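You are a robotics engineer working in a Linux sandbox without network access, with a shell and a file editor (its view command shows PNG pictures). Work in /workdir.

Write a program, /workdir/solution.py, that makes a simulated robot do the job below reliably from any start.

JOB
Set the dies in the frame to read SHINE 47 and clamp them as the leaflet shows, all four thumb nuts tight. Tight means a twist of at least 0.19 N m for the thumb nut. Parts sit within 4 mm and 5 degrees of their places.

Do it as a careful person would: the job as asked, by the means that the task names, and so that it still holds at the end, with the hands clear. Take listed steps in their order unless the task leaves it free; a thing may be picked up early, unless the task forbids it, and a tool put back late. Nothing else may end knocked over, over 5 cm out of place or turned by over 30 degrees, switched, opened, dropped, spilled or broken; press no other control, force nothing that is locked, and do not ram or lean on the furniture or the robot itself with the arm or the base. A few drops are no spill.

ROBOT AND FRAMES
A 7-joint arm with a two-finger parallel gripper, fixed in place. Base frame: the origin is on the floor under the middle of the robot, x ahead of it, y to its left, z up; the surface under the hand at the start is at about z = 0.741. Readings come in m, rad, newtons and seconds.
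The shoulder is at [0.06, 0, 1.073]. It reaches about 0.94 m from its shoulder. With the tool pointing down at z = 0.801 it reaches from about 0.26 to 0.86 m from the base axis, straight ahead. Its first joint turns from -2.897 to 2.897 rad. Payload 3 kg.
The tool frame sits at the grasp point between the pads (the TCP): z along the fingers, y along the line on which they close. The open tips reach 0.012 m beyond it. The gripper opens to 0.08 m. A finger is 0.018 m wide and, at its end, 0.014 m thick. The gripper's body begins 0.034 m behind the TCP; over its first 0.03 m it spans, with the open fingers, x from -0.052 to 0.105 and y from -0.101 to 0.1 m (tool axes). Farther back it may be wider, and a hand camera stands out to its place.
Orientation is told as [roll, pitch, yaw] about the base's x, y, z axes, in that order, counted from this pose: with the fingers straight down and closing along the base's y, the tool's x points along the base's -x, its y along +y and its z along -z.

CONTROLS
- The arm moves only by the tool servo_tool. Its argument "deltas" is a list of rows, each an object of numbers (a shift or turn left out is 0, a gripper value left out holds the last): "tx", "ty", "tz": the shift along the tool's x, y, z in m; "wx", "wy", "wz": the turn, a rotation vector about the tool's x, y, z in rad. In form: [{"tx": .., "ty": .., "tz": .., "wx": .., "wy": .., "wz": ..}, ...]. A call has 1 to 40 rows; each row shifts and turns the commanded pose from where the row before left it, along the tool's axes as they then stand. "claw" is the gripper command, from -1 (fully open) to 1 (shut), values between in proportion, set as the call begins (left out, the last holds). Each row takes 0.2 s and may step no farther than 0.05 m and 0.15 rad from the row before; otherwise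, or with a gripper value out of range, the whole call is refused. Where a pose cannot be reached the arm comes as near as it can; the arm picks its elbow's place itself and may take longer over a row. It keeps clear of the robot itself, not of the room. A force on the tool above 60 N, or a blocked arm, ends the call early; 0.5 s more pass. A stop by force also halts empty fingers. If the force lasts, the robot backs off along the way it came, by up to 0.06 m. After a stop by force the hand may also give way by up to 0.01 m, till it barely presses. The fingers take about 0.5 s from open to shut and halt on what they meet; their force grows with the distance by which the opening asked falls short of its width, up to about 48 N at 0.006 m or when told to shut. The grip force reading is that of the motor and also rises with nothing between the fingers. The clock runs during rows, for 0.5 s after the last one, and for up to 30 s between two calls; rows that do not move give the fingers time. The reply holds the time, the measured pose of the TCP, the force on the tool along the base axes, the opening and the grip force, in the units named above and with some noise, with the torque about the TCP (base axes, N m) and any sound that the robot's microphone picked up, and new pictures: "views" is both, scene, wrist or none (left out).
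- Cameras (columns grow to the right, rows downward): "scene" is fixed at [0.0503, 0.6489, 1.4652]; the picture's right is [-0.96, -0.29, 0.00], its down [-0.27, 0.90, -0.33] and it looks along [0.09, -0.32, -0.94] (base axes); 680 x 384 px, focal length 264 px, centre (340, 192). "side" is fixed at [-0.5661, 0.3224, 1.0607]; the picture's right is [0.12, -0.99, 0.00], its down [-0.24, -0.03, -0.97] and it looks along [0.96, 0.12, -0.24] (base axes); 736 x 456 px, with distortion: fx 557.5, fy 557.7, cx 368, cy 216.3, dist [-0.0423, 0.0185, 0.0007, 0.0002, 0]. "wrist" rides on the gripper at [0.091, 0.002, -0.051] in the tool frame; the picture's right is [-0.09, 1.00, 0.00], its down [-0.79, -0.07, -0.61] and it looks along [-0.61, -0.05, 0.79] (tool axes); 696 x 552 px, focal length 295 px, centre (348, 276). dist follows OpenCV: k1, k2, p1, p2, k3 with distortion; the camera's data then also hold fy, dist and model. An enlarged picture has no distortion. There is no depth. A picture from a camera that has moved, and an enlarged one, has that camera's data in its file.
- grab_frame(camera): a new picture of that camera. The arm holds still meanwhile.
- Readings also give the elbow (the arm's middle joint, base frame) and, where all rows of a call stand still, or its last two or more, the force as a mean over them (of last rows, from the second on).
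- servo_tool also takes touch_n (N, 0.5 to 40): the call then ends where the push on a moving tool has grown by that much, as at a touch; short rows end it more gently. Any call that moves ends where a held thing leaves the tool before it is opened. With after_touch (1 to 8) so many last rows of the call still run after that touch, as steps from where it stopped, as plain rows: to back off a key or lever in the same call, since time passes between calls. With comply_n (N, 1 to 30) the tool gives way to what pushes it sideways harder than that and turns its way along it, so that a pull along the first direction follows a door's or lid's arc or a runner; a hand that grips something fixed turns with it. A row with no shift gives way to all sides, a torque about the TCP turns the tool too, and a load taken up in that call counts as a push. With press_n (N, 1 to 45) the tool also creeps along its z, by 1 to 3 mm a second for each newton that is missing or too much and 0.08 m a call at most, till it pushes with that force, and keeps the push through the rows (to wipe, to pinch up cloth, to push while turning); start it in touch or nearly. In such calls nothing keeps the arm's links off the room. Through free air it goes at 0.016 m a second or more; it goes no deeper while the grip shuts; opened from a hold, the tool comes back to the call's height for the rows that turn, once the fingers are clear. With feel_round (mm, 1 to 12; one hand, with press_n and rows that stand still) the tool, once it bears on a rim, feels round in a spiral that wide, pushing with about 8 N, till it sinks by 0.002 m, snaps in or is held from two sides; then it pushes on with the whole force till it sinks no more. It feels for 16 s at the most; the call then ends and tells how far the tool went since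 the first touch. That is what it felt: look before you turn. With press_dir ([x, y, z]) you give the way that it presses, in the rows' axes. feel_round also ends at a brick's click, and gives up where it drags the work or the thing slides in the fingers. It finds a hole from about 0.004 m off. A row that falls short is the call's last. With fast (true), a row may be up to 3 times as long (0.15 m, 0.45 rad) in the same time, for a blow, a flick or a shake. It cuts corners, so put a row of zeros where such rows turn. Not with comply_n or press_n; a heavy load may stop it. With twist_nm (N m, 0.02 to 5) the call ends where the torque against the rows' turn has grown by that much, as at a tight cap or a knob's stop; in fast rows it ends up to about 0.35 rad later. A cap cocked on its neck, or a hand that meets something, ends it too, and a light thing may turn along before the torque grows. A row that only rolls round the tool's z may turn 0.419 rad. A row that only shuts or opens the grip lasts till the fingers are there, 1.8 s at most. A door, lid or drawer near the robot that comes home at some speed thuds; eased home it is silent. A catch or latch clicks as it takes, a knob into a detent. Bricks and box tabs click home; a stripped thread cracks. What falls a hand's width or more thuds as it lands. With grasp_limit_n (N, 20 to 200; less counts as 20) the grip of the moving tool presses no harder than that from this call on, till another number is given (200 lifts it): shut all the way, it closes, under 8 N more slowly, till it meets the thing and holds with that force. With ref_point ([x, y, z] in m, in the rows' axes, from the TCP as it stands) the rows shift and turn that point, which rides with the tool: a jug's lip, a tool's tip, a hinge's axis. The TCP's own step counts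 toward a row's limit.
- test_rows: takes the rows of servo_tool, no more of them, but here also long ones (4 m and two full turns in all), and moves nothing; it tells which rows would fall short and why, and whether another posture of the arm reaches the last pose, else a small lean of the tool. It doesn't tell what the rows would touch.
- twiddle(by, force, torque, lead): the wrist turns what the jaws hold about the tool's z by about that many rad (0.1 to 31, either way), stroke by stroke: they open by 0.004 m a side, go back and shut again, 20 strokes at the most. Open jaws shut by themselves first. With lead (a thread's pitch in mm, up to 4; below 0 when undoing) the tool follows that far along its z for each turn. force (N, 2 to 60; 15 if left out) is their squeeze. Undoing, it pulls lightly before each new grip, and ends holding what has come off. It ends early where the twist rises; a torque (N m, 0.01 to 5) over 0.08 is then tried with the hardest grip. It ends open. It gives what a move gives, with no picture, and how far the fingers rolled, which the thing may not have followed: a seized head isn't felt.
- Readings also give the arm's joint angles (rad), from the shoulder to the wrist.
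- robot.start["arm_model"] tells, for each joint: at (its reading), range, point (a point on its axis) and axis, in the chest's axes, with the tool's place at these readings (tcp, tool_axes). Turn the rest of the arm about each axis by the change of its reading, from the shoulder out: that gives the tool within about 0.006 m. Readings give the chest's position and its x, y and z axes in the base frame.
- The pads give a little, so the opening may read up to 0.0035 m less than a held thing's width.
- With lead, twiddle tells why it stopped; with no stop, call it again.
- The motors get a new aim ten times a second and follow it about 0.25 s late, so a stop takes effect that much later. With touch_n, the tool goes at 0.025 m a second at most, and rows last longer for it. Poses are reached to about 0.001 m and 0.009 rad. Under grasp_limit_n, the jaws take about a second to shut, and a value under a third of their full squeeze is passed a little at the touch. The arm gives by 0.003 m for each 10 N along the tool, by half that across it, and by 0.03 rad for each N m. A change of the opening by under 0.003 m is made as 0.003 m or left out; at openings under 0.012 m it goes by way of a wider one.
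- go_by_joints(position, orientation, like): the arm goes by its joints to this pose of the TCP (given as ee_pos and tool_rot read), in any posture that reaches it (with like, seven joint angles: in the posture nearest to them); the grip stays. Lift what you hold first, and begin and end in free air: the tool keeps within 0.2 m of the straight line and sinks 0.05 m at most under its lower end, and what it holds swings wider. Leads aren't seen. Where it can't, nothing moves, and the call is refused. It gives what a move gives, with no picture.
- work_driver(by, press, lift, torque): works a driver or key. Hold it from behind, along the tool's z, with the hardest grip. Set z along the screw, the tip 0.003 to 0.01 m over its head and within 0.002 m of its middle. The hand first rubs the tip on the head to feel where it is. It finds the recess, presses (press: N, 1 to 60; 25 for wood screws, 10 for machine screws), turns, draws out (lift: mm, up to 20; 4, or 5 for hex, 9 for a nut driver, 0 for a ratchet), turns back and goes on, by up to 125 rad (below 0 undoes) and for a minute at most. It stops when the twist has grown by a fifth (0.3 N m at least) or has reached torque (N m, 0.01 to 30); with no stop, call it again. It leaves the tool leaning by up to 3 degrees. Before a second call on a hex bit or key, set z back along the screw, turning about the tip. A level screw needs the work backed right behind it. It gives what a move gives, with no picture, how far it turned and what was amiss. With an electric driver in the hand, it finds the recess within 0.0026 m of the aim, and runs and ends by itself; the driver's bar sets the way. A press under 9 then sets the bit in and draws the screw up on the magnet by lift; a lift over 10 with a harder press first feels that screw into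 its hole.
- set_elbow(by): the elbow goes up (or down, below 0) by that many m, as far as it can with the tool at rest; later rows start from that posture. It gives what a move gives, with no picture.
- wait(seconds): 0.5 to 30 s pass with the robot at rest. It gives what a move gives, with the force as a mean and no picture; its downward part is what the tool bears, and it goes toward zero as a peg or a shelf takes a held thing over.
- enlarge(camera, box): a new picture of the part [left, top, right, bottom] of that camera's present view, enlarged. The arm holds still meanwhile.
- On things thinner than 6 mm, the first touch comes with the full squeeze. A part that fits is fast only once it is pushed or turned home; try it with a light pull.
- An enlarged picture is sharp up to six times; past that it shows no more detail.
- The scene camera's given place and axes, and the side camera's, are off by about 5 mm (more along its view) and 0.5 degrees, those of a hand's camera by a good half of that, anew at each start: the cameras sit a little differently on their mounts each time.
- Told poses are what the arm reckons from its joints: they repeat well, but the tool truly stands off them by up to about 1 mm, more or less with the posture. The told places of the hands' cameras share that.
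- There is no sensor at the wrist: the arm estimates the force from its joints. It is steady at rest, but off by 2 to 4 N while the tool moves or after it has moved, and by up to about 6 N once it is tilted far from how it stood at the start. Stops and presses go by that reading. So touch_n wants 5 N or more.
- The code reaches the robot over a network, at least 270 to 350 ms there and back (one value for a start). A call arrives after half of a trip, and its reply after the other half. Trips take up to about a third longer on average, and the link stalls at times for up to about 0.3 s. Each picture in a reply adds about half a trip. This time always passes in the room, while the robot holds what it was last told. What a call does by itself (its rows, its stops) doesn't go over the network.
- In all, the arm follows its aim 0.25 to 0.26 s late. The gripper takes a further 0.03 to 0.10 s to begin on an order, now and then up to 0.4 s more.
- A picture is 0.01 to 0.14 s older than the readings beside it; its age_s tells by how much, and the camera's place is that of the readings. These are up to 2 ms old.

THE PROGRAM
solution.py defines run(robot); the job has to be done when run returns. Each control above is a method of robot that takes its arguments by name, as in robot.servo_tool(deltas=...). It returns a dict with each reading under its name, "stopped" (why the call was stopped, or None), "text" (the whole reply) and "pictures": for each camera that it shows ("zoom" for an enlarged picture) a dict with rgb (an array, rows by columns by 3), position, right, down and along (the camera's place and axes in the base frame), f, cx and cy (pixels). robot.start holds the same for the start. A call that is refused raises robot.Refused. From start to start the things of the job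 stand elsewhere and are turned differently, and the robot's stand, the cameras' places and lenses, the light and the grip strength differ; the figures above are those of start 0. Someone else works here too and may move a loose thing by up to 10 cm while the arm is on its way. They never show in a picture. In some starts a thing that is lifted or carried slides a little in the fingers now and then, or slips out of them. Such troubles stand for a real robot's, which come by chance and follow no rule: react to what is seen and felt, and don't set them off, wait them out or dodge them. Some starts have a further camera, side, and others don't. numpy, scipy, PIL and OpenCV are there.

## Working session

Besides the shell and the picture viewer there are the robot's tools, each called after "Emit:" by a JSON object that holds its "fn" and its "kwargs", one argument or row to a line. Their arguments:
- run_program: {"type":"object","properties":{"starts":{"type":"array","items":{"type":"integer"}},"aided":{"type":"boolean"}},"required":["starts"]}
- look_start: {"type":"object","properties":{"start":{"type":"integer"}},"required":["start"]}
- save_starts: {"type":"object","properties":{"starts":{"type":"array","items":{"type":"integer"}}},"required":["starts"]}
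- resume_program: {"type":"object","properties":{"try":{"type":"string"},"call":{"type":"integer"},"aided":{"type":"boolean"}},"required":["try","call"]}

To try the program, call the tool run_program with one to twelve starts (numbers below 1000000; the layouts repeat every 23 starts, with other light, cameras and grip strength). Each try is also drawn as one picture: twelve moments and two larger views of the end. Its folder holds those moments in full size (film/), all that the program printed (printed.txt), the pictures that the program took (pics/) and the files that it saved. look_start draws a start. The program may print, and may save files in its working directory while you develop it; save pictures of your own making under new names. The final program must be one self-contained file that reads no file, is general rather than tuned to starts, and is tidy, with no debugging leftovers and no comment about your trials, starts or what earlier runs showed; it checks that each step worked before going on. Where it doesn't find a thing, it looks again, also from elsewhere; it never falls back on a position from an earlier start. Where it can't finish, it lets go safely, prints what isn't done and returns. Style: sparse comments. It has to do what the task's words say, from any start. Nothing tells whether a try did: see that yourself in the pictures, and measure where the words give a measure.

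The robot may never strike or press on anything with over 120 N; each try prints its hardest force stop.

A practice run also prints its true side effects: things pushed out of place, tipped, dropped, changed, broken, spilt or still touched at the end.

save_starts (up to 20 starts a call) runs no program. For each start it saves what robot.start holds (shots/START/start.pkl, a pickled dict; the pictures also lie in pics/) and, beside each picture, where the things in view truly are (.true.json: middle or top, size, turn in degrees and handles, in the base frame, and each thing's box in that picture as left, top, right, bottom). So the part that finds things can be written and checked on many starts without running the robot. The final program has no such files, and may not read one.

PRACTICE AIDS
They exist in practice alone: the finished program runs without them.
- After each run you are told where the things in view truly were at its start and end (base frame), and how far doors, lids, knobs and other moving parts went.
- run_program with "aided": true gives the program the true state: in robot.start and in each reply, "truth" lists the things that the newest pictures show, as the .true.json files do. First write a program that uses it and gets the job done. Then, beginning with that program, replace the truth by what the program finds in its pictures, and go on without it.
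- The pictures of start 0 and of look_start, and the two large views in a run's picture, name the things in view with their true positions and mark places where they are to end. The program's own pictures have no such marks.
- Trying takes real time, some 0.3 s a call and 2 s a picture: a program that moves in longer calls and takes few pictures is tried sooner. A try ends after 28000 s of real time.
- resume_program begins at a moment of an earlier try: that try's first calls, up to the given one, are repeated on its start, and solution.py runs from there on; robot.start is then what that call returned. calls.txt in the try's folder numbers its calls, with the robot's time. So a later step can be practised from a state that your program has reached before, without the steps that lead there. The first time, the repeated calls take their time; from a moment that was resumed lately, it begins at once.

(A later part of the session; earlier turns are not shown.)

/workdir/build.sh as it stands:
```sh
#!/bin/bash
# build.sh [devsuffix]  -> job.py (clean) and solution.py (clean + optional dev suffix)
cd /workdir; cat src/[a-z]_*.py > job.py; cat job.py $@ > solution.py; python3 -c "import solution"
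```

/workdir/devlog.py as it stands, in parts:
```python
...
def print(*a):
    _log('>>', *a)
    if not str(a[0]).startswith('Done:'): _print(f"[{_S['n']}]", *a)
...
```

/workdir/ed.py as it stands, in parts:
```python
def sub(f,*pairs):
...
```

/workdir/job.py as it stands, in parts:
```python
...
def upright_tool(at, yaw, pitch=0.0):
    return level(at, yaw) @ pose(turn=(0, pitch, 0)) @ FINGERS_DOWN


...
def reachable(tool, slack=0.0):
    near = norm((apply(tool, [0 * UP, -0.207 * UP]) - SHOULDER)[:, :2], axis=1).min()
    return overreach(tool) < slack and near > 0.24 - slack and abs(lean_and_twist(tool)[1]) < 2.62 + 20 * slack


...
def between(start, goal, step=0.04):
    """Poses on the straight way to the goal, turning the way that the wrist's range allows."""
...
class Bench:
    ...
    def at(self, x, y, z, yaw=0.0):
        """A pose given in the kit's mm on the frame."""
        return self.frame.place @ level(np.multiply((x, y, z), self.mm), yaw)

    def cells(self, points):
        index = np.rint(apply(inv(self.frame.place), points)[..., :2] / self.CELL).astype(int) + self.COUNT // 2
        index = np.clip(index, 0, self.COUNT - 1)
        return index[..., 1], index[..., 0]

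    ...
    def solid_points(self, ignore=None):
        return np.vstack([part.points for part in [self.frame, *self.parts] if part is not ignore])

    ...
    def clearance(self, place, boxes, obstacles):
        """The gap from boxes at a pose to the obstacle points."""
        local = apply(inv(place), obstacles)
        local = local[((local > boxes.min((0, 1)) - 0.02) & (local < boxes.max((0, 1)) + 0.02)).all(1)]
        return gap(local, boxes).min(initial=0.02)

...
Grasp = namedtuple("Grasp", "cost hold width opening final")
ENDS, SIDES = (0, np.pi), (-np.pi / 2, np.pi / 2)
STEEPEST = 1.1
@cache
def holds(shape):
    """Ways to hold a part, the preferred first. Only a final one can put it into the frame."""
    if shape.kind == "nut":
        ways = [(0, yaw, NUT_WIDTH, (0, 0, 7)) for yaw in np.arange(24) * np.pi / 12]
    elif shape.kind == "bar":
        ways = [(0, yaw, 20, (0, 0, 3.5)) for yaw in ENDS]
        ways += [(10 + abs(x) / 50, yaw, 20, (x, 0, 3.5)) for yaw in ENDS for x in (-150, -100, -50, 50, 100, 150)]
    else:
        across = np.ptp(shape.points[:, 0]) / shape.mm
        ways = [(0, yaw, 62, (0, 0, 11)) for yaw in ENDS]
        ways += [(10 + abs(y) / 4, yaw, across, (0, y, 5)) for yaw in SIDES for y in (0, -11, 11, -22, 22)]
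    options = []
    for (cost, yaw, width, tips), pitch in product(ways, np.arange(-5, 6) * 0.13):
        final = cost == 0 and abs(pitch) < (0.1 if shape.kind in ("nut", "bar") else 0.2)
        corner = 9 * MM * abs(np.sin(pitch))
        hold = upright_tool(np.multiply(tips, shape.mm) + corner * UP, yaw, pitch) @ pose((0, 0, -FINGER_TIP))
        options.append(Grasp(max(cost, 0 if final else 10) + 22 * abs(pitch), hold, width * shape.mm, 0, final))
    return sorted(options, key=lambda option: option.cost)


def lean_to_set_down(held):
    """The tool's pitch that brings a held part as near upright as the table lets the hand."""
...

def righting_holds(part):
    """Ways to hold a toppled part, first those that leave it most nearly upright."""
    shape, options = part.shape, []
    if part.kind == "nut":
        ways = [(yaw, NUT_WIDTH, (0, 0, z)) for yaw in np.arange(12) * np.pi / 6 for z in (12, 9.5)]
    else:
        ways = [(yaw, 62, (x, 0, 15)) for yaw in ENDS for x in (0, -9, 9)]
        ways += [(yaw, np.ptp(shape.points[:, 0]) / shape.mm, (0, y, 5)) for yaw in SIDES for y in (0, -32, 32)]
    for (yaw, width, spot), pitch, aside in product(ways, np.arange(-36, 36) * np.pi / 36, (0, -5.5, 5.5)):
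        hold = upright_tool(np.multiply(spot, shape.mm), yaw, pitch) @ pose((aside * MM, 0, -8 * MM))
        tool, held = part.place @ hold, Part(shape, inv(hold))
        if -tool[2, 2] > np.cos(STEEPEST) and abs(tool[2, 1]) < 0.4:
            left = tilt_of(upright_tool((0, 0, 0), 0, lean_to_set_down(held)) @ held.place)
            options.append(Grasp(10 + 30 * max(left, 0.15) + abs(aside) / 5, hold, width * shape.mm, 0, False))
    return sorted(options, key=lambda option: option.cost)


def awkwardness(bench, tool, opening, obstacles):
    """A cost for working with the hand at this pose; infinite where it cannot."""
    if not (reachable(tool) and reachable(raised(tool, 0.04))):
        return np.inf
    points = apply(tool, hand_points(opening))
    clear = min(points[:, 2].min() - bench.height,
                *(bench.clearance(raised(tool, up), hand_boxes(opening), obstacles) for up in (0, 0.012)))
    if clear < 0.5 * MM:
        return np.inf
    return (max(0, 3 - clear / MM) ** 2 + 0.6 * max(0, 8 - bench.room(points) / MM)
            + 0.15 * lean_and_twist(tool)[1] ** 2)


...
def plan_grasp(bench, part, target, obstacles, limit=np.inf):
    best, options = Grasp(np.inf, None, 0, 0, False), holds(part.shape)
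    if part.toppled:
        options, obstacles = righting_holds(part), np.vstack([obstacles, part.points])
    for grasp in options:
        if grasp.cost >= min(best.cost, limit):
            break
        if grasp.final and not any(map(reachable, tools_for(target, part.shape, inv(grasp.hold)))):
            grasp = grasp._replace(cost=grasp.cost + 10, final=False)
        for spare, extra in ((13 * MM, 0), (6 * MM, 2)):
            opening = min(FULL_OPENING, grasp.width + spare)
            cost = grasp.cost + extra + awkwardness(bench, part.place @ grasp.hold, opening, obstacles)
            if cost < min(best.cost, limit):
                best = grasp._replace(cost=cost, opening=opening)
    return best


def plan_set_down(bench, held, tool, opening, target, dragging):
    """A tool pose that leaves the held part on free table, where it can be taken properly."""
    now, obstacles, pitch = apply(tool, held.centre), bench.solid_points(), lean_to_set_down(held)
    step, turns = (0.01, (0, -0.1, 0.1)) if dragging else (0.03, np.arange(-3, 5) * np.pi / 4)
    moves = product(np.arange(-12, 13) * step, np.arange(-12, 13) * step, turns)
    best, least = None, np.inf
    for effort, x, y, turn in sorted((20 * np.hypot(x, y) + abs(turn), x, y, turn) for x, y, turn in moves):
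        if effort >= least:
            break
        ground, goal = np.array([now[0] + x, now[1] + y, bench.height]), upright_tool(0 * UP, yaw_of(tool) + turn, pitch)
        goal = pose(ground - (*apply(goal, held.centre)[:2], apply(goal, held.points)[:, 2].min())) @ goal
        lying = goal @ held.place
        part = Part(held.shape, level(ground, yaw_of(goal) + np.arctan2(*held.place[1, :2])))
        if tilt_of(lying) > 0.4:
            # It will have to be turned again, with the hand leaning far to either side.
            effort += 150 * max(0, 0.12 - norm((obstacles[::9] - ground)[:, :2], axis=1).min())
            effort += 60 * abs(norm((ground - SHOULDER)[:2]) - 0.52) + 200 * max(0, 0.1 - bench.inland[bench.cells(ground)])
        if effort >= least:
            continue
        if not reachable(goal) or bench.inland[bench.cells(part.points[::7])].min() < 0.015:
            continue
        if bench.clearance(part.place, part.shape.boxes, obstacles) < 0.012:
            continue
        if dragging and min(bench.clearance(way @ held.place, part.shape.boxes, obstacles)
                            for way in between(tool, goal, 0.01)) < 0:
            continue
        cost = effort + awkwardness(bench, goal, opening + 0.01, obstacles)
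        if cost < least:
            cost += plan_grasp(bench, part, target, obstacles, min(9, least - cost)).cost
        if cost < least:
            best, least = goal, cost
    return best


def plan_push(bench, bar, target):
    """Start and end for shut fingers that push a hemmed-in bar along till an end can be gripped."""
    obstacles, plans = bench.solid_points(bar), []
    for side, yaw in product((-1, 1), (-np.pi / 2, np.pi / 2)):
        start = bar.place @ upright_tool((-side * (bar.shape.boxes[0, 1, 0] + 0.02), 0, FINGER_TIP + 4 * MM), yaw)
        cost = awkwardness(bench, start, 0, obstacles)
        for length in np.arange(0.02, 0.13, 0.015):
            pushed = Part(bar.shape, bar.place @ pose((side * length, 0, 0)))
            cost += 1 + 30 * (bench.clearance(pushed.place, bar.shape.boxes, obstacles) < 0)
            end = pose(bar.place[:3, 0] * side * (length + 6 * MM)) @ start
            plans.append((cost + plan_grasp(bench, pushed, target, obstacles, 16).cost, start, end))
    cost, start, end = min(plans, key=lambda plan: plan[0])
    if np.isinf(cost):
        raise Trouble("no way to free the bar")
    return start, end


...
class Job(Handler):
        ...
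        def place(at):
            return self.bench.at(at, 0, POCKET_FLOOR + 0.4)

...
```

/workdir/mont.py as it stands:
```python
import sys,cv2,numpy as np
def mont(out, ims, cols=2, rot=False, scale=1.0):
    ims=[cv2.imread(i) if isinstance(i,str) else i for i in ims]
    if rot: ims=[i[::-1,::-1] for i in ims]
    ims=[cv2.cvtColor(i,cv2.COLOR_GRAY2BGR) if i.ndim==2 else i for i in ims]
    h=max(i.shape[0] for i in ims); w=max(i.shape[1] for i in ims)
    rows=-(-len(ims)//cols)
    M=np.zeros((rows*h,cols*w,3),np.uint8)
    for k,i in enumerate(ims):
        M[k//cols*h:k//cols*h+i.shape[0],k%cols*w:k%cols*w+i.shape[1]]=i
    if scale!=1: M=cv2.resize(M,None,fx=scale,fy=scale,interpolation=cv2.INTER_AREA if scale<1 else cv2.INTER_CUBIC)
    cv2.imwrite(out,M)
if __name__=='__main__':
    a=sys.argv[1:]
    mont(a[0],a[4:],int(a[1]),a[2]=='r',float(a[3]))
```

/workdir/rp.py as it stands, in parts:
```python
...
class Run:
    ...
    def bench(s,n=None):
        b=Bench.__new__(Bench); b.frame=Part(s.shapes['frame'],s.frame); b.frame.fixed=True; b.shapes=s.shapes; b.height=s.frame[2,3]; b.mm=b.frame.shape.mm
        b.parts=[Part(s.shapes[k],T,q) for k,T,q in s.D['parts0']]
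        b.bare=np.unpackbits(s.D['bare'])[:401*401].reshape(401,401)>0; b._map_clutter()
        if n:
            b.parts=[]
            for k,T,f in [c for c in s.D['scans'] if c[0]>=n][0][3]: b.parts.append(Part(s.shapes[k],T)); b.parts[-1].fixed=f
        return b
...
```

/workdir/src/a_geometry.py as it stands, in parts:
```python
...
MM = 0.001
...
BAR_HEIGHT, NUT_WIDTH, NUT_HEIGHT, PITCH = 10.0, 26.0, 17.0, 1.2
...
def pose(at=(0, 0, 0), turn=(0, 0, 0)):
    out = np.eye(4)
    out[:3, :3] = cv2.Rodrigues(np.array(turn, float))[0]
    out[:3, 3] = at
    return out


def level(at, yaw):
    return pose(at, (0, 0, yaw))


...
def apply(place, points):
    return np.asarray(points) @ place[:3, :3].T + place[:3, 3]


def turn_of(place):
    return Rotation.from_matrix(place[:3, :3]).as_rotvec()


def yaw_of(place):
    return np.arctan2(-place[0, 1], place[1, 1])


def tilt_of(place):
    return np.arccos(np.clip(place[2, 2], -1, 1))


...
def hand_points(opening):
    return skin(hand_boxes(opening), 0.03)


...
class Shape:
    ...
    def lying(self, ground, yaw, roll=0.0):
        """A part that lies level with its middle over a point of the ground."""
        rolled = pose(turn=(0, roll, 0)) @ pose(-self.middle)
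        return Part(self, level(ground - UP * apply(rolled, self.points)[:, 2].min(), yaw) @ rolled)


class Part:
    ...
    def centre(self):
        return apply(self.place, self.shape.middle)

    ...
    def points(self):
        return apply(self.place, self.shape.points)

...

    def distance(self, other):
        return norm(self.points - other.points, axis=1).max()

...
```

```bash
cd /workdir && cat devlog.py t5.py t2.py rp.py lg.sh ed.py show.py; ls runs
```

```text
# ======== DEV ONLY ========
import pickle as _pk, time as _time, traceback as _tb, sys as _sys
np.set_printoptions(suppress=True, precision=1, linewidth=200)
_LOG = []; _D = dict(views={}, fits=[], scans=[]); _S = dict(n=0, clock=0, bench=None, truth=None)
def _log(*a): _LOG.append(f"[{_S['n']} {_S['clock']:.0f}s] " + ' '.join(map(str, a)))
class _Robot:
    def __init__(s, r): s._r = r; s.start = r.start; s.Refused = r.Refused
    def __getattr__(s, name):
        f = getattr(s._r, name)
        def call(**kw):
            _S['n'] += 1
            r = f(**kw); _S['clock'] = r.get('clock', _S['clock'])
            if r.get('truth'): _S['truth'] = r['truth']
            snd = [l for l in r['text'].split('\n') if any(w in l for w in ('sound', 'thud', 'crack', 'click', 'heard'))]
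            if r['stopped'] or name == 'twiddle' or snd or 'press_n' in kw:
                _log(name, {k: (round(v, 2) if isinstance(v, float) else v) for k, v in kw.items() if k != 'deltas'}, '->', (r['stopped'] or '')[:60], r.get('ee_pos'), r.get('wrist_force'), 'w', r.get('width'), r.get('fingers rolled', ''), snd or '')
            return r
        return call
_vi = View.__init__
def _view_init(s, picture, tool, opening, correction):
    _vi(s, picture, tool, opening, correction); s.n = _S['n']
    _D['views'][s.n] = dict(pic={k: v for k, v in picture.items() if k != 'rgb'}, tool=tool, opening=opening, correction=correction, truth=_S['truth'])
View.__init__ = _view_init
def _ps(T, base=None):
    L = inv(_S['bench'].frame.place if base is None else base) @ T
    return f"{L[:3,3]*1e3} yaw {np.degrees(yaw_of(L)):.1f} tilt {np.degrees(tilt_of(L)):.1f}"
def _hook(owner, name, after=None, before=None):
    f = owner[name] if isinstance(owner, dict) else getattr(owner, name)
    def g(*a, **k):
        c = before(*a, **k) if before else None
        r = f(*a, **k)
        if after: after(r, c, *a, **k)
        return r
    if isinstance(owner, dict): owner[name] = g
    else: setattr(owner, name, g)
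def _after_measure(r, c, b, part, view, shift, reaches=CLOSE):
    if reaches != WIDE:
        d = inv(c) @ r.place
        _log(' measure', part.kind, _ps(r.place), 'd', d[:3, 3] * 1e3, f'q {r.score:.2f}', *_S['alt'])
        _D['fits'].append(('measure', part.kind, view.n, c, r.place, r.score))
        _D.setdefault('screens', {})[view.n] = [(p.kind, p.place, p.fixed) for p in view.screens]
def _before_measure(b, part, *a, **k):
    _S['alt'] = []; return part.place
_hook(Bench, 'fitted', _after_measure, _before_measure)
def _after_likelier(r, c, a, b, apart):
    d = inv(a.place) @ b.place
    _S['alt'].append(f"| {a.score:.2f}>{b.score:.2f} {(apply(d, a.shape.middle) - a.shape.middle)*1e3}{np.degrees(turn_of(d))}" + (' TAKEN' if r is b else ''))
_hook(globals(), 'likelier', _after_likelier)
def _after_survey(b, c, arm):
    _S['bench'] = b; _D.update(frame=b.frame.place, scale=b.mm / MM, correction=arm.correction, bare=np.packbits(b.bare), parts0=[(p.kind, p.place, p.score) for p in b.parts])
    _log('frame', np.round(b.frame.place[:3, 3] * 1e3, 1), f'yaw {np.degrees(yaw_of(b.frame.place)):.2f} S {b.mm/MM:.4f} q {b.frame.score:.2f} cal', arm.correction[:3, 3] * 1e3, turn_of(arm.correction) * 1e3, 'parts', ''.join(sorted(p.kind[0] + '!' * bool(p.toppled) for p in b.parts)))
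_hook(globals(), 'survey', _after_survey)
def _after_update(r, c, b, view, centre, radius, wanted=None):
    new = [p for p in b.parts if p not in c]; gone = [p for p in c if p not in b.parts]
    _D['scans'].append((view.n, centre, radius, [(p.kind, p.place, p.fixed) for p in c]))
    same = lambda p, qs: any(q.kind == p.kind and norm(q.centre - p.centre) < 0.004 for q in qs)
    new, gone = [p for p in new if not same(p, gone)], [p for p in gone if not same(p, new)]
    if _S['bench'] and (new or gone):
        f = lambda ps: ' '.join(f"{p.kind}{apply(inv(b.frame.place), p.place[:3,3])*1e3}t{np.degrees(tilt_of(p.place)):.0f}q{p.score:.2f}".replace('  ', ' ') for p in ps)
        _log(' scan +', f(new), '-', f(gone))
_hook(Bench, 'update', _after_update, lambda b, *a: list(b.parts))
def _after_hold(r, c, h, *a, **k):
    p = h.arm.held; _log(' hold', p.kind, f'moved {r*1e3:.1f}', *_S['alt'])
    _D['fits'].append(('hold', p.kind, _S['n'], h.arm.tool @ c.place, h.arm.tool @ p.place, p.score))
def _before_hold(h):
    _S['alt'] = []; return h.arm.held
_hook(Handler, 'check_hold', _after_hold, _before_hold)
_hook(Handler, 'seize', lambda r, c, h, part, g: _log(' seized', part.kind, f'w {h.arm.opening*1e3:.1f}/{g.width*1e3:.1f}'),
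      lambda h, part, g: _log(' grasp', part.kind, f'cost {g.cost:.1f} final {g.final} r {norm((part.centre-SHOULDER)[:2]):.3f}', _ps(g.hold @ FINGERS_DOWN, np.eye(4))))
_hook(Handler, 'set_down', lambda r, c, h, *a, **k: _log(' set down', _ps(h.bench.parts[-1].place)))
def _after_ease(r, c, arm, goal, **k):
    e = (inv(goal) @ arm.tool)[:3, 3] * 1e3
    if norm(e) > 0.9: _log(' ease', r, e, arm.reading['wrist_force'])
_hook(Arm, 'ease', _after_ease)
_print = print
def print(*a):
    _log('>>', *a)
    if not str(a[0]).startswith('Done:'): _print(f"[{_S['n']}]", *a)
_run = run
def run(robot):
    t = _time.process_time()
    try: _run(_Robot(robot))
    except Exception: _print(_tb.format_exc()[-900:]); _log(_tb.format_exc())
    finally:
        open('log.txt', 'w').write('\n'.join(_LOG) + f'\ncpu {_time.process_time()-t:.0f}\n'); _pk.dump(_D, open('dev.pkl', 'wb'))
from t2 import *
for s in (1,2,3,4,9,10,15,19,21,22):
    Vs,C,f=load(s); b=Bench(f,Vs); t=time.time()
    for v,c in zip(Vs,C): b.update(v,c,.36)
    t1=time.time(); o=[]
    for p in sorted(b.parts,key=lambda p:p.kind):
        g=plan_grasp(b,p,b.at(0,0,8),b.solid_points(p))
        o.append(f"{p.kind[:2]}:{g.cost:.0f}"+('' if g.final else f"!(r{norm((p.centre-SHOULDER)[:2]):.3f})"))
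    print(s,len(b.parts),' '.join(o),round(t1-t,1),round(time.time()-t1,1))
from job import *
import pickle,time,sys
from truth import truth,start
from base import rot_of
np.set_printoptions(suppress=True,precision=2,linewidth=200)
KIND={'letter s die':'S','letter h die':'H','letter i die':'I','letter n die':'N','letter e die':'E','letter f die':'F','figure four die':'4','figure seven die':'7','figure one die':'1','die spacer':'spacer','clamp bar':'bar','thumb nut':'nut'}
def tool_of(rd):
    T=np.eye(4); T[:3,:3]=rot_of(rd['tool_rot']); T[:3,3]=rd['ee_pos']; return T
def load(s):
    D=pickle.load(open(f'runs/008_start{s}/survey.pkl','rb')); st=start(s)
    v=View(st['pictures']['wrist'],tool_of(st),.08,np.eye(4)); M=inv(v.tool)@v.camera
    Vs=[];C=[];F=[]
    for az in (-20,5,30,55,80,105):
        v=View(D[az,'w'],np.eye(4),.08,np.eye(4)); v.tool=v.camera@inv(M); Vs.append(v)
        C.append(SHOULDER*[1,1,0]+[.55*np.cos(np.radians(az)),.55*np.sin(np.radians(az)),.741])
        F+=[fit_frame([v],p,sc,(14,10,7,5,3))[0] for p,sc in frame_candidates(v,C[-1])]
    f=max(F,key=lambda f:f.score)
    f,c=fit_frame(Vs,f.place,f.shape.mm/MM,(10,7,5,3),True)
    for v in Vs: v.camera=v.camera@c
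    for c in C: c[2]=f.place[2,3]
    return Vs,C,f
if __name__=='__main__':
  for s in (1,2,3,4,9,10,15,19,21,22):
    Vs,C,f=load(s); sc=f.shape.mm/MM
    groups=[[Shape(k,sc) for k in g] for g in (GLYPHS,['spacer'],['bar'],['nut'])]
    T=[(KIND[t['name']],np.array(t['centre'])) for t in truth(s) if t['name'] in KIND]
    best=[(0,0)]*len(T); false=[]; t0=time.time()
    for v,c in zip(Vs,C):
        for g in groups:
            for p in distinct(match_patterns(v,g,c,.42,.6)):
                q=refine(p,[v],(5,5,.5),(1e-3,1e-3,.1),(4,3,2))
                m=[i for i,(k,x) in enumerate(T) if k==p.kind and norm((x-p.centre)[:2])<.02]
                if m: best[m[0]]=max(best[m[0]],(p.score,q.score))
                else: false.append((p.score,q.score,p.kind,apply(inv(f.place),p.centre)[:2]))
    print(s,round(time.time()-t0,1),' '.join(f'{k[:2]}{b[0]*100:.0f}/{b[1]*100:.0f}' for (k,_),b in zip(T,best)))
    print('   false',len(false),' '.join(f'{k[:2]}:{a*100:.0f}/{b*100:.0f}{x}' for a,b,k,x in sorted(false,key=lambda e:-e[0])[:7]))
from job import *
import pickle,glob,json,time
from mont import mont
np.set_printoptions(suppress=True,precision=1,linewidth=200)
class Run:
    def __init__(s,name):
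        s.dir=glob.glob(f'/workdir/runs/{name}')[0]; s.D=pickle.load(open(s.dir+'/dev.pkl','rb'))
        files=sorted((f for f in glob.glob(s.dir+'/pics/*.png') if '/000_' not in f),key=lambda f:int(f.split('/')[-1].split('_')[0]))
        assert len(files)==len(s.D['views']),(len(files),len(s.D['views']))
        s.files=dict(zip(sorted(s.D['views']),files)); s.fits=s.D['fits']
        if 'frame' in s.D:
            s.frame=s.D['frame']; s.shapes={k:Shape(k,s.D['scale']) for k in (*GLYPHS,'spacer','bar','nut','frame')}
    def view(s,n):
        m=s.D['views'][n]; return View(dict(m['pic'],rgb=cv2.imread(s.files[n])[...,::-1]),m['tool'],m['opening'],s.D.get('correction',np.eye(4)))
    def bench(s,n=None):
        b=Bench.__new__(Bench); b.frame=Part(s.shapes['frame'],s.frame); b.frame.fixed=True; b.shapes=s.shapes; b.height=s.frame[2,3]; b.mm=b.frame.shape.mm
        b.parts=[Part(s.shapes[k],T,q) for k,T,q in s.D['parts0']]
        b.bare=np.unpackbits(s.D['bare'])[:401*401].reshape(401,401)>0; b._map_clutter()
        if n:
            b.parts=[]
            for k,T,f in [c for c in s.D['scans'] if c[0]>=n][0][3]: b.parts.append(Part(s.shapes[k],T)); b.parts[-1].fixed=f
        return b
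    def handler(s,n=None):
        v=s.view(min(s.files))
        class A: mount=inv(v.tool)@v.camera
        return Job(A,s.bench(n))
    def ps(s,T):
        L=inv(s.frame)@T; return f"{L[:3,3]*1e3} yaw {np.degrees(yaw_of(L)):.1f} tilt {np.degrees(tilt_of(L)):.1f}"
def overlay(v,*parts,gamma=.6):
    im=(255*(v.rgb/255)**gamma).astype('u1')[...,::-1].copy()
    for p,c in zip(parts,((0,255,0),(0,0,255),(255,255,0))*9):
        for u in v.outline(p.shape,inv(v.camera)@p.place)[1]: cv2.circle(im,tuple(np.int32(np.rint(u*16))),18,c,-1,cv2.LINE_AA,4)
    return im
L () 
{ 
    cut -c1-${4:-150} runs/$1/log.txt | sed -n "/$2/,\$p" | head -$3 | tr -s ' ';
    echo
}
def sub(f,*pairs):
    import glob
    f=glob.glob('/workdir/src/'+f+'_*.py')[0] if len(f)==1 else f
    s=open(f).read()
    for p in pairs:
        assert s.count(p[0])==1,(f,p[0],s.count(p[0]))
        if len(p)==2: s=s.replace(*p)
        else:
            i=s.index(p[0]); j=s.index(p[1],i+1) if p[1] else len(s); s=s[:i]+p[2]+s[j:]
    open(f,'w').write(s)
from rp import *
import sys
def show(name,ns,width=400,cols=4):
    r=Run(name); ims=[]
    for n in ns:
        ims.append(cv2.resize(overlay(r.view(n),*[Part(r.shapes[k],b) for t,k,m,a,b,q in r.fits if m==n]),(width,width*552//696),interpolation=cv2.INTER_AREA))
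        cv2.putText(ims[-1],str(n),(3,16),0,.6,(0,255,255),2)
    ims+=[0*ims[0]]*(-len(ims)%min(cols,len(ims)))
    cv2.imwrite('/workdir/v/a.png',np.vstack([np.hstack(ims[i:i+cols]) for i in range(0,len(ims),cols)]))
if __name__=='__main__': show(sys.argv[1],[int(x) for x in sys.argv[2].split(',')],*map(int,sys.argv[3:]))
002_start0
005_start0
006_start0
007_start0
008_start1
008_start10
008_start15
008_start19
008_start2
008_start21
008_start22
008_start3
008_start4
008_start9
009_start0
009_start1
009_start10
009_start19
010_start0
011_start0
012_start0
013_start0
014_start0
015_start0
016_start0
016_start1
016_start3
016_start9
017_start0
017_start1
017_start3
017_start9
```

```bash
cd /workdir && nproc && ./build.sh devlog.py && timeout 560 python3 t5.py
```

```text
2
1 16 1:3 4:0 7:0 E:24!(r0.875) F:0 H:0 I:0 N:0 S:16!(r0.840) ba:0 ba:15!(r0.585) nu:0 nu:0 nu:0 nu:0 sp:0 9.7 1.7
2 16 1:0 4:0 7:0 E:0 F:0 H:19!(r0.842) I:0 N:0 S:0 ba:1 ba:3 nu:0 nu:13!(r0.795) nu:0 nu:0 sp:18!(r0.652) 8.4 1.3
3 16 1:0 4:0 7:0 E:0 F:0 H:0 I:0 N:0 S:0 ba:2 ba:0 nu:0 nu:0 nu:6 nu:0 sp:0 10.1 1.5
4 16 1:0 4:0 7:0 E:0 F:0 H:17 I:0 N:0 S:0 ba:0 ba:0 nu:0 nu:0 nu:0 nu:0 sp:0 6.7 1.6
9 16 1:0 4:13!(r0.749) 7:0 E:0 F:0 H:0 I:0 N:0 S:22!(r0.856) ba:0 ba:inf!(r0.534) nu:0 nu:3 nu:0 nu:16!(r0.668) sp:0 9.1 5.0
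10 16 1:0 4:0 7:0 E:0 F:0 H:0 I:21!(r0.866) N:16!(r0.826) S:0 ba:0 ba:0 nu:0 nu:1 nu:7 nu:0 sp:0 6.6 1.6
15 16 1:0 4:0 7:0 E:16!(r0.833) F:0 H:10!(r0.632) I:0 N:2 S:0 ba:1 ba:0 nu:0 nu:0 nu:0 nu:2 sp:0 9.7 1.1
19 16 1:0 4:0 7:0 E:16!(r0.839) F:0 H:16!(r0.826) I:16!(r0.777) N:0 S:0 ba:0 ba:0 nu:0 nu:28!(r0.828) nu:17!(r0.841) nu:0 sp:0 8.0 1.6
21 16 1:0 4:0 7:0 E:0 F:0 H:0 I:0 N:0 S:0 ba:0 ba:0 nu:0 nu:0 nu:0 nu:0 sp:0 9.2 1.1
22 16 1:0 4:13!(r0.802) 7:3 E:24!(r0.881) F:0 H:0 I:0 N:3 S:0 ba:0 ba:0 nu:0 nu:0 nu:0 nu:0 sp:0 8.0 1.3
```

```bash
cd /workdir && cat > t12.py <<'E'
from rp import *
r=Run('017_start3'); b=r.bench()
def settle(part):
    ground=np.array([*part.centre[:2],b.height])
    # nearest stable face
    best=None
    for roll in part.shape.rolls:
        for yaw in np.arange(72)*np.pi/36:
            g=part.shape.lying(ground,yaw,roll)
            d=norm(turn_of(inv(g.place)@part.place)) if part.kind!='nut' else np.arccos(np.clip(g.place[:3,2]@part.place[:3,2],-1,1))
            if best is None or d<best[0]: best=(d,g)
    return best[1],np.degrees(best[0])
for kind in ('nut','N','spacer'):
  for roll in b.shapes[kind].rolls[1:]:
    for yaw in (0.3,1.9):
        b=r.bench(); p=[q for q in b.parts if q.kind==kind][0]
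        p.place=p.shape.lying(np.array([*p.centre[:2],b.height]),yaw,roll).place
        out=[]; t=time.time(); target=b.at(0,0,8)
        for i in range(6):
            g=plan_grasp(b,p,target,b.solid_points(p))
            if g.hold is None: out.append('NOGRASP'); break
            if g.final: out.append('final'); break
            tool=p.place@g.hold; b.parts.remove(p); held=Part(p.shape,inv(g.hold))
            goal=plan_set_down(b,held,tool,g.width,target,False)
            if goal is None: out.append('NOSET'); break
            q=Part(p.shape,goal@held.place); p,d=settle(q); b.parts.append(p)
            out.append(f'c{g.cost:.0f} w{g.width*1e3:.0f} lean{np.degrees(np.arccos(-tool[2,2])):.0f}>{np.degrees(np.arccos(-goal[2,2])):.0f} t{np.degrees(tilt_of(q.place)):.0f}>{np.degrees(tilt_of(p.place)):.0f}')
        print(kind,round(np.degrees(roll)),yaw,' | '.join(out),round(time.time()-t,1))
E
timeout 570 python3 t12.py
```

```text
nut -49 0.3 c15 w25 lean6>50 t5>0 | final 2.7
nut -49 1.9 c15 w25 lean6>50 t5>0 | final 2.6
nut 49 0.3 c15 w25 lean24>25 t0>0 | final 0.9
nut 49 1.9 c15 w25 lean24>25 t0>0 | final 1.6
nut -90 0.3 c17 w25 lean25>55 t10>0 | final 1.6
nut -90 1.9 c16 w25 lean30>50 t10>0 | final 1.4
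nut 90 0.3 c25 w25 lean10>52 t28>49 | c15 w25 lean14>29 t6>0 | final 4.4
nut 90 1.9 c18 w25 lean30>50 t10>0 | final 1.1
nut 180 0.3 c69 w25 lean50>27 t103>90 | c16 w25 lean30>50 t10>0 | final 10.7
nut 180 1.9 c70 w25 lean50>27 t103>90 | c16 w25 lean30>50 t10>0 | final 11.5
N -90 0.3 c17 w61 lean30>57 t3>0 | final 1.0
N -90 1.9 c17 w61 lean25>58 t7>0 | final 0.9
N 90 0.3 c29 w61 lean5>63 t32>0 | final 1.1
N 90 1.9 c41 w61 lean5>38 t57>90 | c41 w61 lean5>38 t57>90 | c41 w61 lean5>38 t57>90 | c41 w61 lean5>38 t57>90 | c41 w61 lean5>38 t57>90 | c41 w61 lean5>38 t57>90 6.3
N 180 0.3 c56 w33 lean30>63 t87>0 | final 1.9
N 180 1.9 c48 w33 lean55>55 t70>0 | final 1.5
spacer -90 0.3 c17 w61 lean30>57 t3>0 | final 1.0
spacer -90 1.9 c19 w61 lean60>29 t1>0 | final 1.2
spacer 90 0.3 c18 w61 lean30>57 t3>0 | final 1.3
spacer 90 1.9 c18 w61 lean60>29 t1>0 | final 1.4
spacer 180 0.3 c51 w20 lean50>55 t75>0 | final 2.2
spacer 180 1.9 c48 w20 lean55>55 t70>0 | final 1.8
```

```bash
cd /workdir && cat > /tmp/e.py <<'E'
from ed import sub
sub('e',
('def righting_holds(part):','def awkwardness(','''@cache
def righting_holds(shape, up):
    """Ways to hold a part whose direction `up` points upward, first those that leave it most nearly upright."""
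    if shape.kind == "nut":
        ways = [(yaw, NUT_WIDTH, (0, 0, z)) for yaw in np.arange(12) * np.pi / 6 for z in (12, 9.5)]
    else:
        ways = [(yaw, 62, (x, 0, 15)) for yaw in ENDS for x in (0, -9, 9)]
        ways += [(yaw, np.ptp(shape.points[:, 0]) / shape.mm, (0, y, 5)) for yaw in SIDES for y in (0, -32, 32)
                 if abs(up[1]) > 0.4]
    options = []
    for (yaw, width, spot), pitch, aside in product(ways, np.arange(-36, 36) * np.pi / 36, (0, -5.5, 5.5)):
        hold = upright_tool(np.multiply(spot, shape.mm), yaw, pitch) @ pose((aside * MM, 0, -8 * MM))
        if -hold[:3, 2] @ up > np.cos(STEEPEST) and abs(hold[:3, 1] @ up) < 0.4:
            held = Part(shape, inv(hold))
            left = tilt_of(upright_tool((0, 0, 0), 0, lean_to_set_down(held)) @ held.place)
            if (apply(hold, hand_points(0.05)) @ up).min() > (shape.points @ up).min():
                options.append(Grasp(10 + 30 * max(left, 0.15) + abs(aside) / 5, hold, width * shape.mm, 0, False))
    return sorted(options, key=lambda option: option.cost)


def holds(part):
    if part.toppled:
        return righting_holds(part.shape, tuple(part.place[2, :3].round(2)))
    return upright_holds(part.shape)


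'''),
('def holds(shape):','def upright_holds(shape):'),
('''    best, options = Grasp(np.inf, None, 0, 0, False), holds(part.shape)
    if part.toppled:
        options, obstacles = righting_holds(part), np.vstack([obstacles, part.points])
    for grasp in options:
''','''    best = Grasp(np.inf, None, 0, 0, False)
    if part.toppled:
        obstacles = np.vstack([obstacles, part.points])
    for grasp in holds(part):
'''),
('def plan_set_down(','def plan_push(','''def plan_set_down(bench, held, tool, opening, target, dragging):
    """A tool pose that leaves the held part on free table, where it can best be taken again."""
    now, obstacles = apply(tool, held.centre), bench.solid_points()
    release = upright_tool((0, 0, 0), yaw_of(tool), lean_to_set_down(held))
    release[:3, 3] -= (*apply(release, held.centre)[:2], apply(release, held.points)[:, 2].min())
    resting = Part(held.shape, release @ held.place).settled()
    step, turns = (0.01, (0, -0.1, 0.1)) if dragging else (0.03, np.arange(-3, 5) * np.pi / 4)
    moves = product(np.arange(-12, 13) * step, np.arange(-12, 13) * step, turns)
    best, least, easiest = None, np.inf, holds(resting)[0].cost
    for effort, x, y, turn in sorted((20 * np.hypot(x, y) + abs(turn), x, y, turn) for x, y, turn in moves):
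        if effort >= least:
            break
        spot = level((now[0] + x, now[1] + y, bench.height), turn)
        goal, part = spot @ release, Part(held.shape, spot @ resting.place)
        if not reachable(goal) or bench.inland[bench.cells(part.points[::7])].min() < 0.015 + 0.06 * part.toppled:
            continue
        if bench.clearance(part.place, part.shape.boxes, obstacles) < 0.012:
            continue
        if dragging and min(bench.clearance(way @ held.place, part.shape.boxes, obstacles)
                            for way in between(tool, goal, 0.01)) < 0:
            continue
        cost = effort + awkwardness(bench, goal, opening + 0.01, obstacles)
        if cost < least:
            cost += plan_grasp(bench, part, target, obstacles, easiest + min(9, least - cost)).cost - easiest
        if cost < least:
            best, least = goal, cost
    return best


'''))
sub('a',('''    def distance(self, other):''','''    def settled(self):
        """The part as it comes to rest on the face that is nearest to level."""
        ground, top = np.array([*self.centre[:2], self.points[:, 2].min()]), self.place[:3, 2]
        yaw = np.arctan2(top[1], top[0]) if self.kind == "nut" else yaw_of(self.place)
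        return max((self.shape.lying(ground, yaw, roll) for roll in self.shape.rolls),
                   key=lambda part: part.place[:3, 2] @ top)

    def distance(self, other):'''))
E
python3 /tmp/e.py 2>&1 || PYTHONPATH=/workdir python3 /tmp/e.py; ./build.sh devlog.py && timeout 570 python3 t12.py
```

```text
nut -49 0.3 c15 w25 lean6>50 t5>0 | final 1.4
nut -49 1.9 c15 w25 lean6>50 t5>0 | final 1.4
nut 49 0.3 c15 w25 lean24>25 t0>0 | final 0.7
nut 49 1.9 c15 w25 lean24>25 t0>0 | final 0.7
nut -90 0.3 c17 w25 lean25>55 t10>0 | final 1.0
nut -90 1.9 c16 w25 lean30>50 t10>0 | final 1.1
nut 90 0.3 c25 w25 lean10>52 t28>49 | c15 w25 lean6>50 t5>0 | final 1.5
nut 90 1.9 c18 w25 lean30>50 t10>0 | final 0.5
nut 180 0.3 c69 w25 lean50>27 t103>90 | c16 w25 lean30>50 t10>0 | final 1.8
nut 180 1.9 c70 w25 lean50>27 t103>90 | c16 w25 lean30>50 t10>0 | final 2.0
N -90 0.3 c17 w61 lean30>57 t3>0 | final 0.5
N -90 1.9 c17 w61 lean25>58 t7>0 | final 0.2
N 90 0.3 c29 w61 lean5>63 t32>0 | final 0.2
N 90 1.9 c41 w61 lean5>38 t57>90 | c17 w61 lean30>57 t3>0 | final 2.8
N 180 0.3 NOGRASP 0.6
N 180 1.9 NOGRASP 0.2
spacer -90 0.3 c17 w61 lean30>57 t3>0 | final 0.4
spacer -90 1.9 c19 w61 lean60>29 t1>0 | final 0.4
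spacer 90 0.3 c18 w61 lean30>57 t3>0 | final 0.4
spacer 90 1.9 c18 w61 lean60>29 t1>0 | final 0.3
spacer 180 0.3 NOGRASP 1.5
spacer 180 1.9 NOGRASP 1.3
```

```bash
cd /workdir && cat > /tmp/e.py <<'E'
from ed import sub
sub('e',('''for y in (0, -32, 32)
                 if abs(up[1]) > 0.4]''','''for y in (0, -32, 32)]'''))
E
PYTHONPATH=/workdir python3 /tmp/e.py; ./build.sh devlog.py && timeout 570 python3 t12.py | grep 180; timeout 300 python3 t5.py | cut -c1-150 | head -3
```

```text
nut 180 0.3 c69 w25 lean50>27 t103>90 | c16 w25 lean30>50 t10>0 | final 1.8
nut 180 1.9 c70 w25 lean50>27 t103>90 | c16 w25 lean30>50 t10>0 | final 2.0
N 180 0.3 c56 w33 lean30>63 t87>0 | final 0.4
N 180 1.9 c48 w33 lean55>55 t70>0 | final 0.1
spacer 180 0.3 c51 w20 lean50>55 t75>0 | final 0.5
spacer 180 1.9 c48 w20 lean55>55 t70>0 | final 0.1
1 16 1:3 4:0 7:0 E:24!(r0.875) F:0 H:0 I:0 N:0 S:16!(r0.840) ba:0 ba:15!(r0.585) nu:0 nu:0 nu:0 nu:0 sp:0 9.0 1.7
2 16 1:0 4:0 7:0 E:0 F:0 H:19!(r0.842) I:0 N:0 S:0 ba:1 ba:3 nu:0 nu:13!(r0.795) nu:0 nu:0 sp:18!(r0.652) 8.6 1.3
3 16 1:0 4:0 7:0 E:0 F:0 H:0 I:0 N:0 S:0 ba:2 ba:0 nu:0 nu:0 nu:6 nu:0 sp:0 10.6 1.6
```

Emit:
{"fn": "run_program", "kwargs": {
  "starts": [2,10,19,22],
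  "aided": true
}}

```text
start 2: the program ran to its end; ended at 1451 s after 403 calls; force stops 0; side effects: none; picture: runs/018_start2/film.png
truly, at the start (base frame, m): letter s die middle [0.264, 0.268, 0.747], turned -40.0 degrees; letter h die middle [0.89, -0.152, 0.747], turned 161.0 degrees; letter i die middle [0.51, 0.506, 0.747], turned 73.0 degrees; letter n die middle [0.428, 0.393, 0.747], turned -104.0 degrees; letter e die middle [0.587, -0.078, 0.747], turned -51.0 degrees; die spacer middle [0.665, 0.246, 0.747], turned -16.0 degrees; figure four die middle [0.836, -0.008, 0.747], turned -59.0 degrees; figure seven die middle [0.751, -0.055, 0.747], turned -53.0 degrees; clamp bar middle [0.455, 0.083, 0.742], turned -49.0 degrees; clamp bar middle [0.489, 0.133, 0.742], turned -46.0 degrees; thumb nut middle [0.522, 0.386, 0.745], turned -48.0 degrees; thumb nut middle [0.853, 0.086, 0.745], turned 11.0 degrees; thumb nut middle [0.52, -0.077, 0.745], turned -169.0 degrees; thumb nut middle [0.74, 0.135, 0.745], turned -90.0 degrees; figure one die middle [0.8, -0.161, 0.747], turned -13.0 degrees
truly, at the end (base frame, m): letter s die middle [0.512, 0.237, 0.755], turned -48.0 degrees; letter h die middle [0.533, 0.213, 0.755], turned -48.0 degrees; letter i die middle [0.555, 0.19, 0.755], turned 132.0 degrees; letter n die middle [0.577, 0.166, 0.755], turned -48.0 degrees; letter e die middle [0.599, 0.142, 0.755], turned -48.0 degrees; die spacer middle [0.616, 0.121, 0.755], turned 132.0 degrees; figure four die middle [0.634, 0.102, 0.755], turned -47.0 degrees; figure seven die middle [0.657, 0.078, 0.755], turned -48.0 degrees; clamp bar middle [0.614, 0.185, 0.757], turned -48.0 degrees; clamp bar middle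 [0.553, 0.13, 0.757], turned -48.0 degrees; thumb nut middle [0.521, 0.287, 0.77], turned 77.0 degrees; thumb nut middle [0.461, 0.232, 0.77], turned -164.0 degrees; thumb nut middle [0.647, 0.028, 0.77], turned -15.0 degrees; thumb nut middle [0.707, 0.083, 0.77], turned 30.0 degrees; leaflet middle [0.836, 0.318, 0.866], turned -47.0 degrees; figure one die middle [0.8, -0.161, 0.747], turned -13.0 degrees
[51] S: the S is not where it was expected; trying again
[215] spacer: the spacer has slid too far in the fingers; trying again

start 10: the program ran to its end; ended at 1367 s after 380 calls; force stops 0; side effects: none; picture: runs/018_start10/film.png
truly, at the start (base frame, m): letter s die middle [0.57, 0.344, 0.747], turned -81.0 degrees; letter h die middle [-0.036, 0.553, 0.747], turned 5.0 degrees; letter i die middle [0.658, 0.63, 0.747], turned -17.0 degrees; letter n die middle [0.55, 0.668, 0.747], turned -40.0 degrees; letter e die middle [0.145, 0.578, 0.747], turned 108.0 degrees; die spacer middle [0.087, 0.381, 0.747], turned 16.0 degrees; figure four die middle [0.595, 0.429, 0.747], turned -14.0 degrees; figure seven die middle [0.014, 0.337, 0.747], turned -37.0 degrees; clamp bar middle [0.312, 0.326, 0.741], turned 8.0 degrees; clamp bar middle [0.315, 0.384, 0.741], turned 11.0 degrees; thumb nut middle [0.306, 0.651, 0.745], turned -71.0 degrees; thumb nut middle [0.056, 0.463, 0.745], turned 54.0 degrees; thumb nut middle [0.502, 0.517, 0.745], turned 111.0 degrees; thumb nut middle [0.517, 0.416, 0.745], turned 146.0 degrees; figure one die middle [0.723, 0.417, 0.747], turned -18.0 degrees
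truly, at the end (base frame, m): letter s die middle [0.176, 0.488, 0.756], turned 3.0 degrees; letter h die middle [0.213, 0.49, 0.756], turned 3.0 degrees; letter i die middle [0.249, 0.491, 0.756], turned 3.0 degrees; letter n die middle [0.286, 0.494, 0.756], turned 3.0 degrees; letter e die middle [0.322, 0.496, 0.756], turned 3.0 degrees; die spacer middle [0.353, 0.498, 0.756], turned 3.0 degrees; figure four die middle [0.383, 0.5, 0.756], turned 3.0 degrees; figure seven die middle [0.419, 0.501, 0.756], turned 3.0 degrees; clamp bar middle [0.296, 0.54, 0.759], turned -177.0 degrees; clamp bar middle [0.301, 0.448, 0.759], turned 3.0 degrees; thumb nut middle [0.145, 0.44, 0.773], turned -167.0 degrees; thumb nut middle [0.14, 0.532, 0.773], turned -96.0 degrees; thumb nut middle [0.456, 0.457, 0.773], turned -135.0 degrees; thumb nut middle [0.451, 0.549, 0.773], turned -13.0 degrees; leaflet middle [0.269, 0.804, 0.862], turned -1.0 degrees; letter f die middle [-0.047, 0.405, 0.747], turned -12.0 degrees

start 19: the program ran to its end; ended at 1544 s after 424 calls; force stops 0; side effects: none; picture: runs/018_start19/film.png
truly, at the start (base frame, m): letter s die middle [0.618, 0.456, 0.76], turned -34.0 degrees; letter h die middle [0.301, 0.788, 0.76], turned -96.0 degrees; letter i die middle [0.599, 0.558, 0.76], turned -31.0 degrees; letter n die middle [0.201, 0.64, 0.76], turned 124.0 degrees; letter e die middle [0.712, 0.526, 0.76], turned 139.0 degrees; die spacer middle [0.135, 0.605, 0.76], turned -174.0 degrees; figure four die middle [0.203, 0.721, 0.76], turned -41.0 degrees; figure seven die middle [0.582, 0.267, 0.76], turned 152.0 degrees; clamp bar middle [0.373, 0.377, 0.755], turned 132.0 degrees; clamp bar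 middle [0.384, 0.453, 0.755], turned -40.0 degrees; thumb nut middle [0.448, 0.657, 0.758], turned -143.0 degrees; thumb nut middle [0.409, 0.764, 0.758], turned 174.0 degrees; thumb nut middle [0.698, 0.33, 0.758], turned -11.0 degrees; thumb nut middle [0.567, 0.654, 0.758], turned 96.0 degrees; figure one die middle [0.722, 0.242, 0.76], turned -62.0 degrees
truly, at the end (base frame, m): letter s die middle [0.345, 0.621, 0.769], turned -41.0 degrees; letter h die middle [0.371, 0.599, 0.769], turned -41.0 degrees; letter i die middle [0.397, 0.577, 0.769], turned -41.0 degrees; letter n die middle [0.423, 0.555, 0.769], turned 139.0 degrees; letter e die middle [0.449, 0.532, 0.769], turned -41.0 degrees; die spacer middle [0.471, 0.513, 0.769], turned 139.0 degrees; figure four die middle [0.493, 0.495, 0.769], turned -41.0 degrees; figure seven die middle [0.519, 0.472, 0.769], turned -41.0 degrees; clamp bar middle [0.46, 0.58, 0.771], turned 140.0 degrees; clamp bar middle [0.405, 0.514, 0.771], turned -40.0 degrees; thumb nut middle [0.571, 0.485, 0.785], turned -3.0 degrees; thumb nut middle [0.515, 0.419, 0.785], turned -15.0 degrees; thumb nut middle [0.349, 0.675, 0.785], turned -168.0 degrees; thumb nut middle [0.293, 0.609, 0.785], turned -58.0 degrees; leaflet middle [0.58, 0.833, 0.883], turned -44.0 degrees
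[109] I: the I slipped out; trying again
[118] I: the I is not where it was expected; trying again

start 22: the program ran to its end; ended at 1512 s after 405 calls; force stops 0; side effects: none; picture: runs/018_start22/film.png
truly, at the start (base frame, m): letter s die middle [0.5, 0.228, 0.76], turned -11.0 degrees; letter h die middle [0.576, 0.228, 0.76], turned -26.0 degrees; letter i die middle [0.247, 0.608, 0.76], turned -44.0 degrees; letter n die middle [0.821, 0.277, 0.76], turned -166.0 degrees; letter e die middle [0.325, 0.841, 0.76], turned 167.0 degrees; die spacer middle [0.675, 0.365, 0.76], turned -5.0 degrees; figure four die middle [0.379, 0.737, 0.76], turned 147.0 degrees; figure seven die middle [0.213, 0.784, 0.76], turned 21.0 degrees; clamp bar middle [0.347, 0.403, 0.754], turned -57.0 degrees; clamp bar middle [0.206, 0.474, 0.754], turned 129.0 degrees; thumb nut middle [0.651, 0.507, 0.758], turned 3.0 degrees; thumb nut middle [0.578, 0.546, 0.758], turned 35.0 degrees; thumb nut middle [0.693, 0.442, 0.758], turned 154.0 degrees; thumb nut middle [0.373, 0.449, 0.758], turned 83.0 degrees; figure one die middle [0.635, 0.144, 0.76], turned -27.0 degrees
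truly, at the end (base frame, m): letter s die middle [0.375, 0.601, 0.768], turned 132.0 degrees; letter h die middle [0.398, 0.575, 0.768], turned -48.0 degrees; letter i die middle [0.422, 0.549, 0.768], turned -48.0 degrees; letter n die middle [0.445, 0.523, 0.768], turned -48.0 degrees; letter e die middle [0.469, 0.497, 0.768], turned -48.0 degrees; die spacer middle [0.489, 0.476, 0.768], turned 132.0 degrees; figure four die middle [0.509, 0.454, 0.768], turned -48.0 degrees; figure seven die middle [0.532, 0.428, 0.768], turned -48.0 degrees; clamp bar middle [0.421, 0.484, 0.771], turned -48.0 degrees; clamp bar middle [0.486, 0.545, 0.771], turned 133.0 degrees; thumb nut middle [0.385, 0.655, 0.785], turned 67.0 degrees; thumb nut middle [0.587, 0.434, 0.785], turned 66.0 degrees; thumb nut middle [0.521, 0.374, 0.785], turned -172.0 degrees; thumb nut middle [0.32, 0.595, 0.785], turned 116.0 degrees; leaflet middle [0.706, 0.716, 0.883], turned -51.0 degrees; letter f die middle [0.14, 0.681, 0.76], turned -4.0 degrees
[124] E: the E slipped out; trying again
[223] spacer: the spacer slipped out; trying again
```

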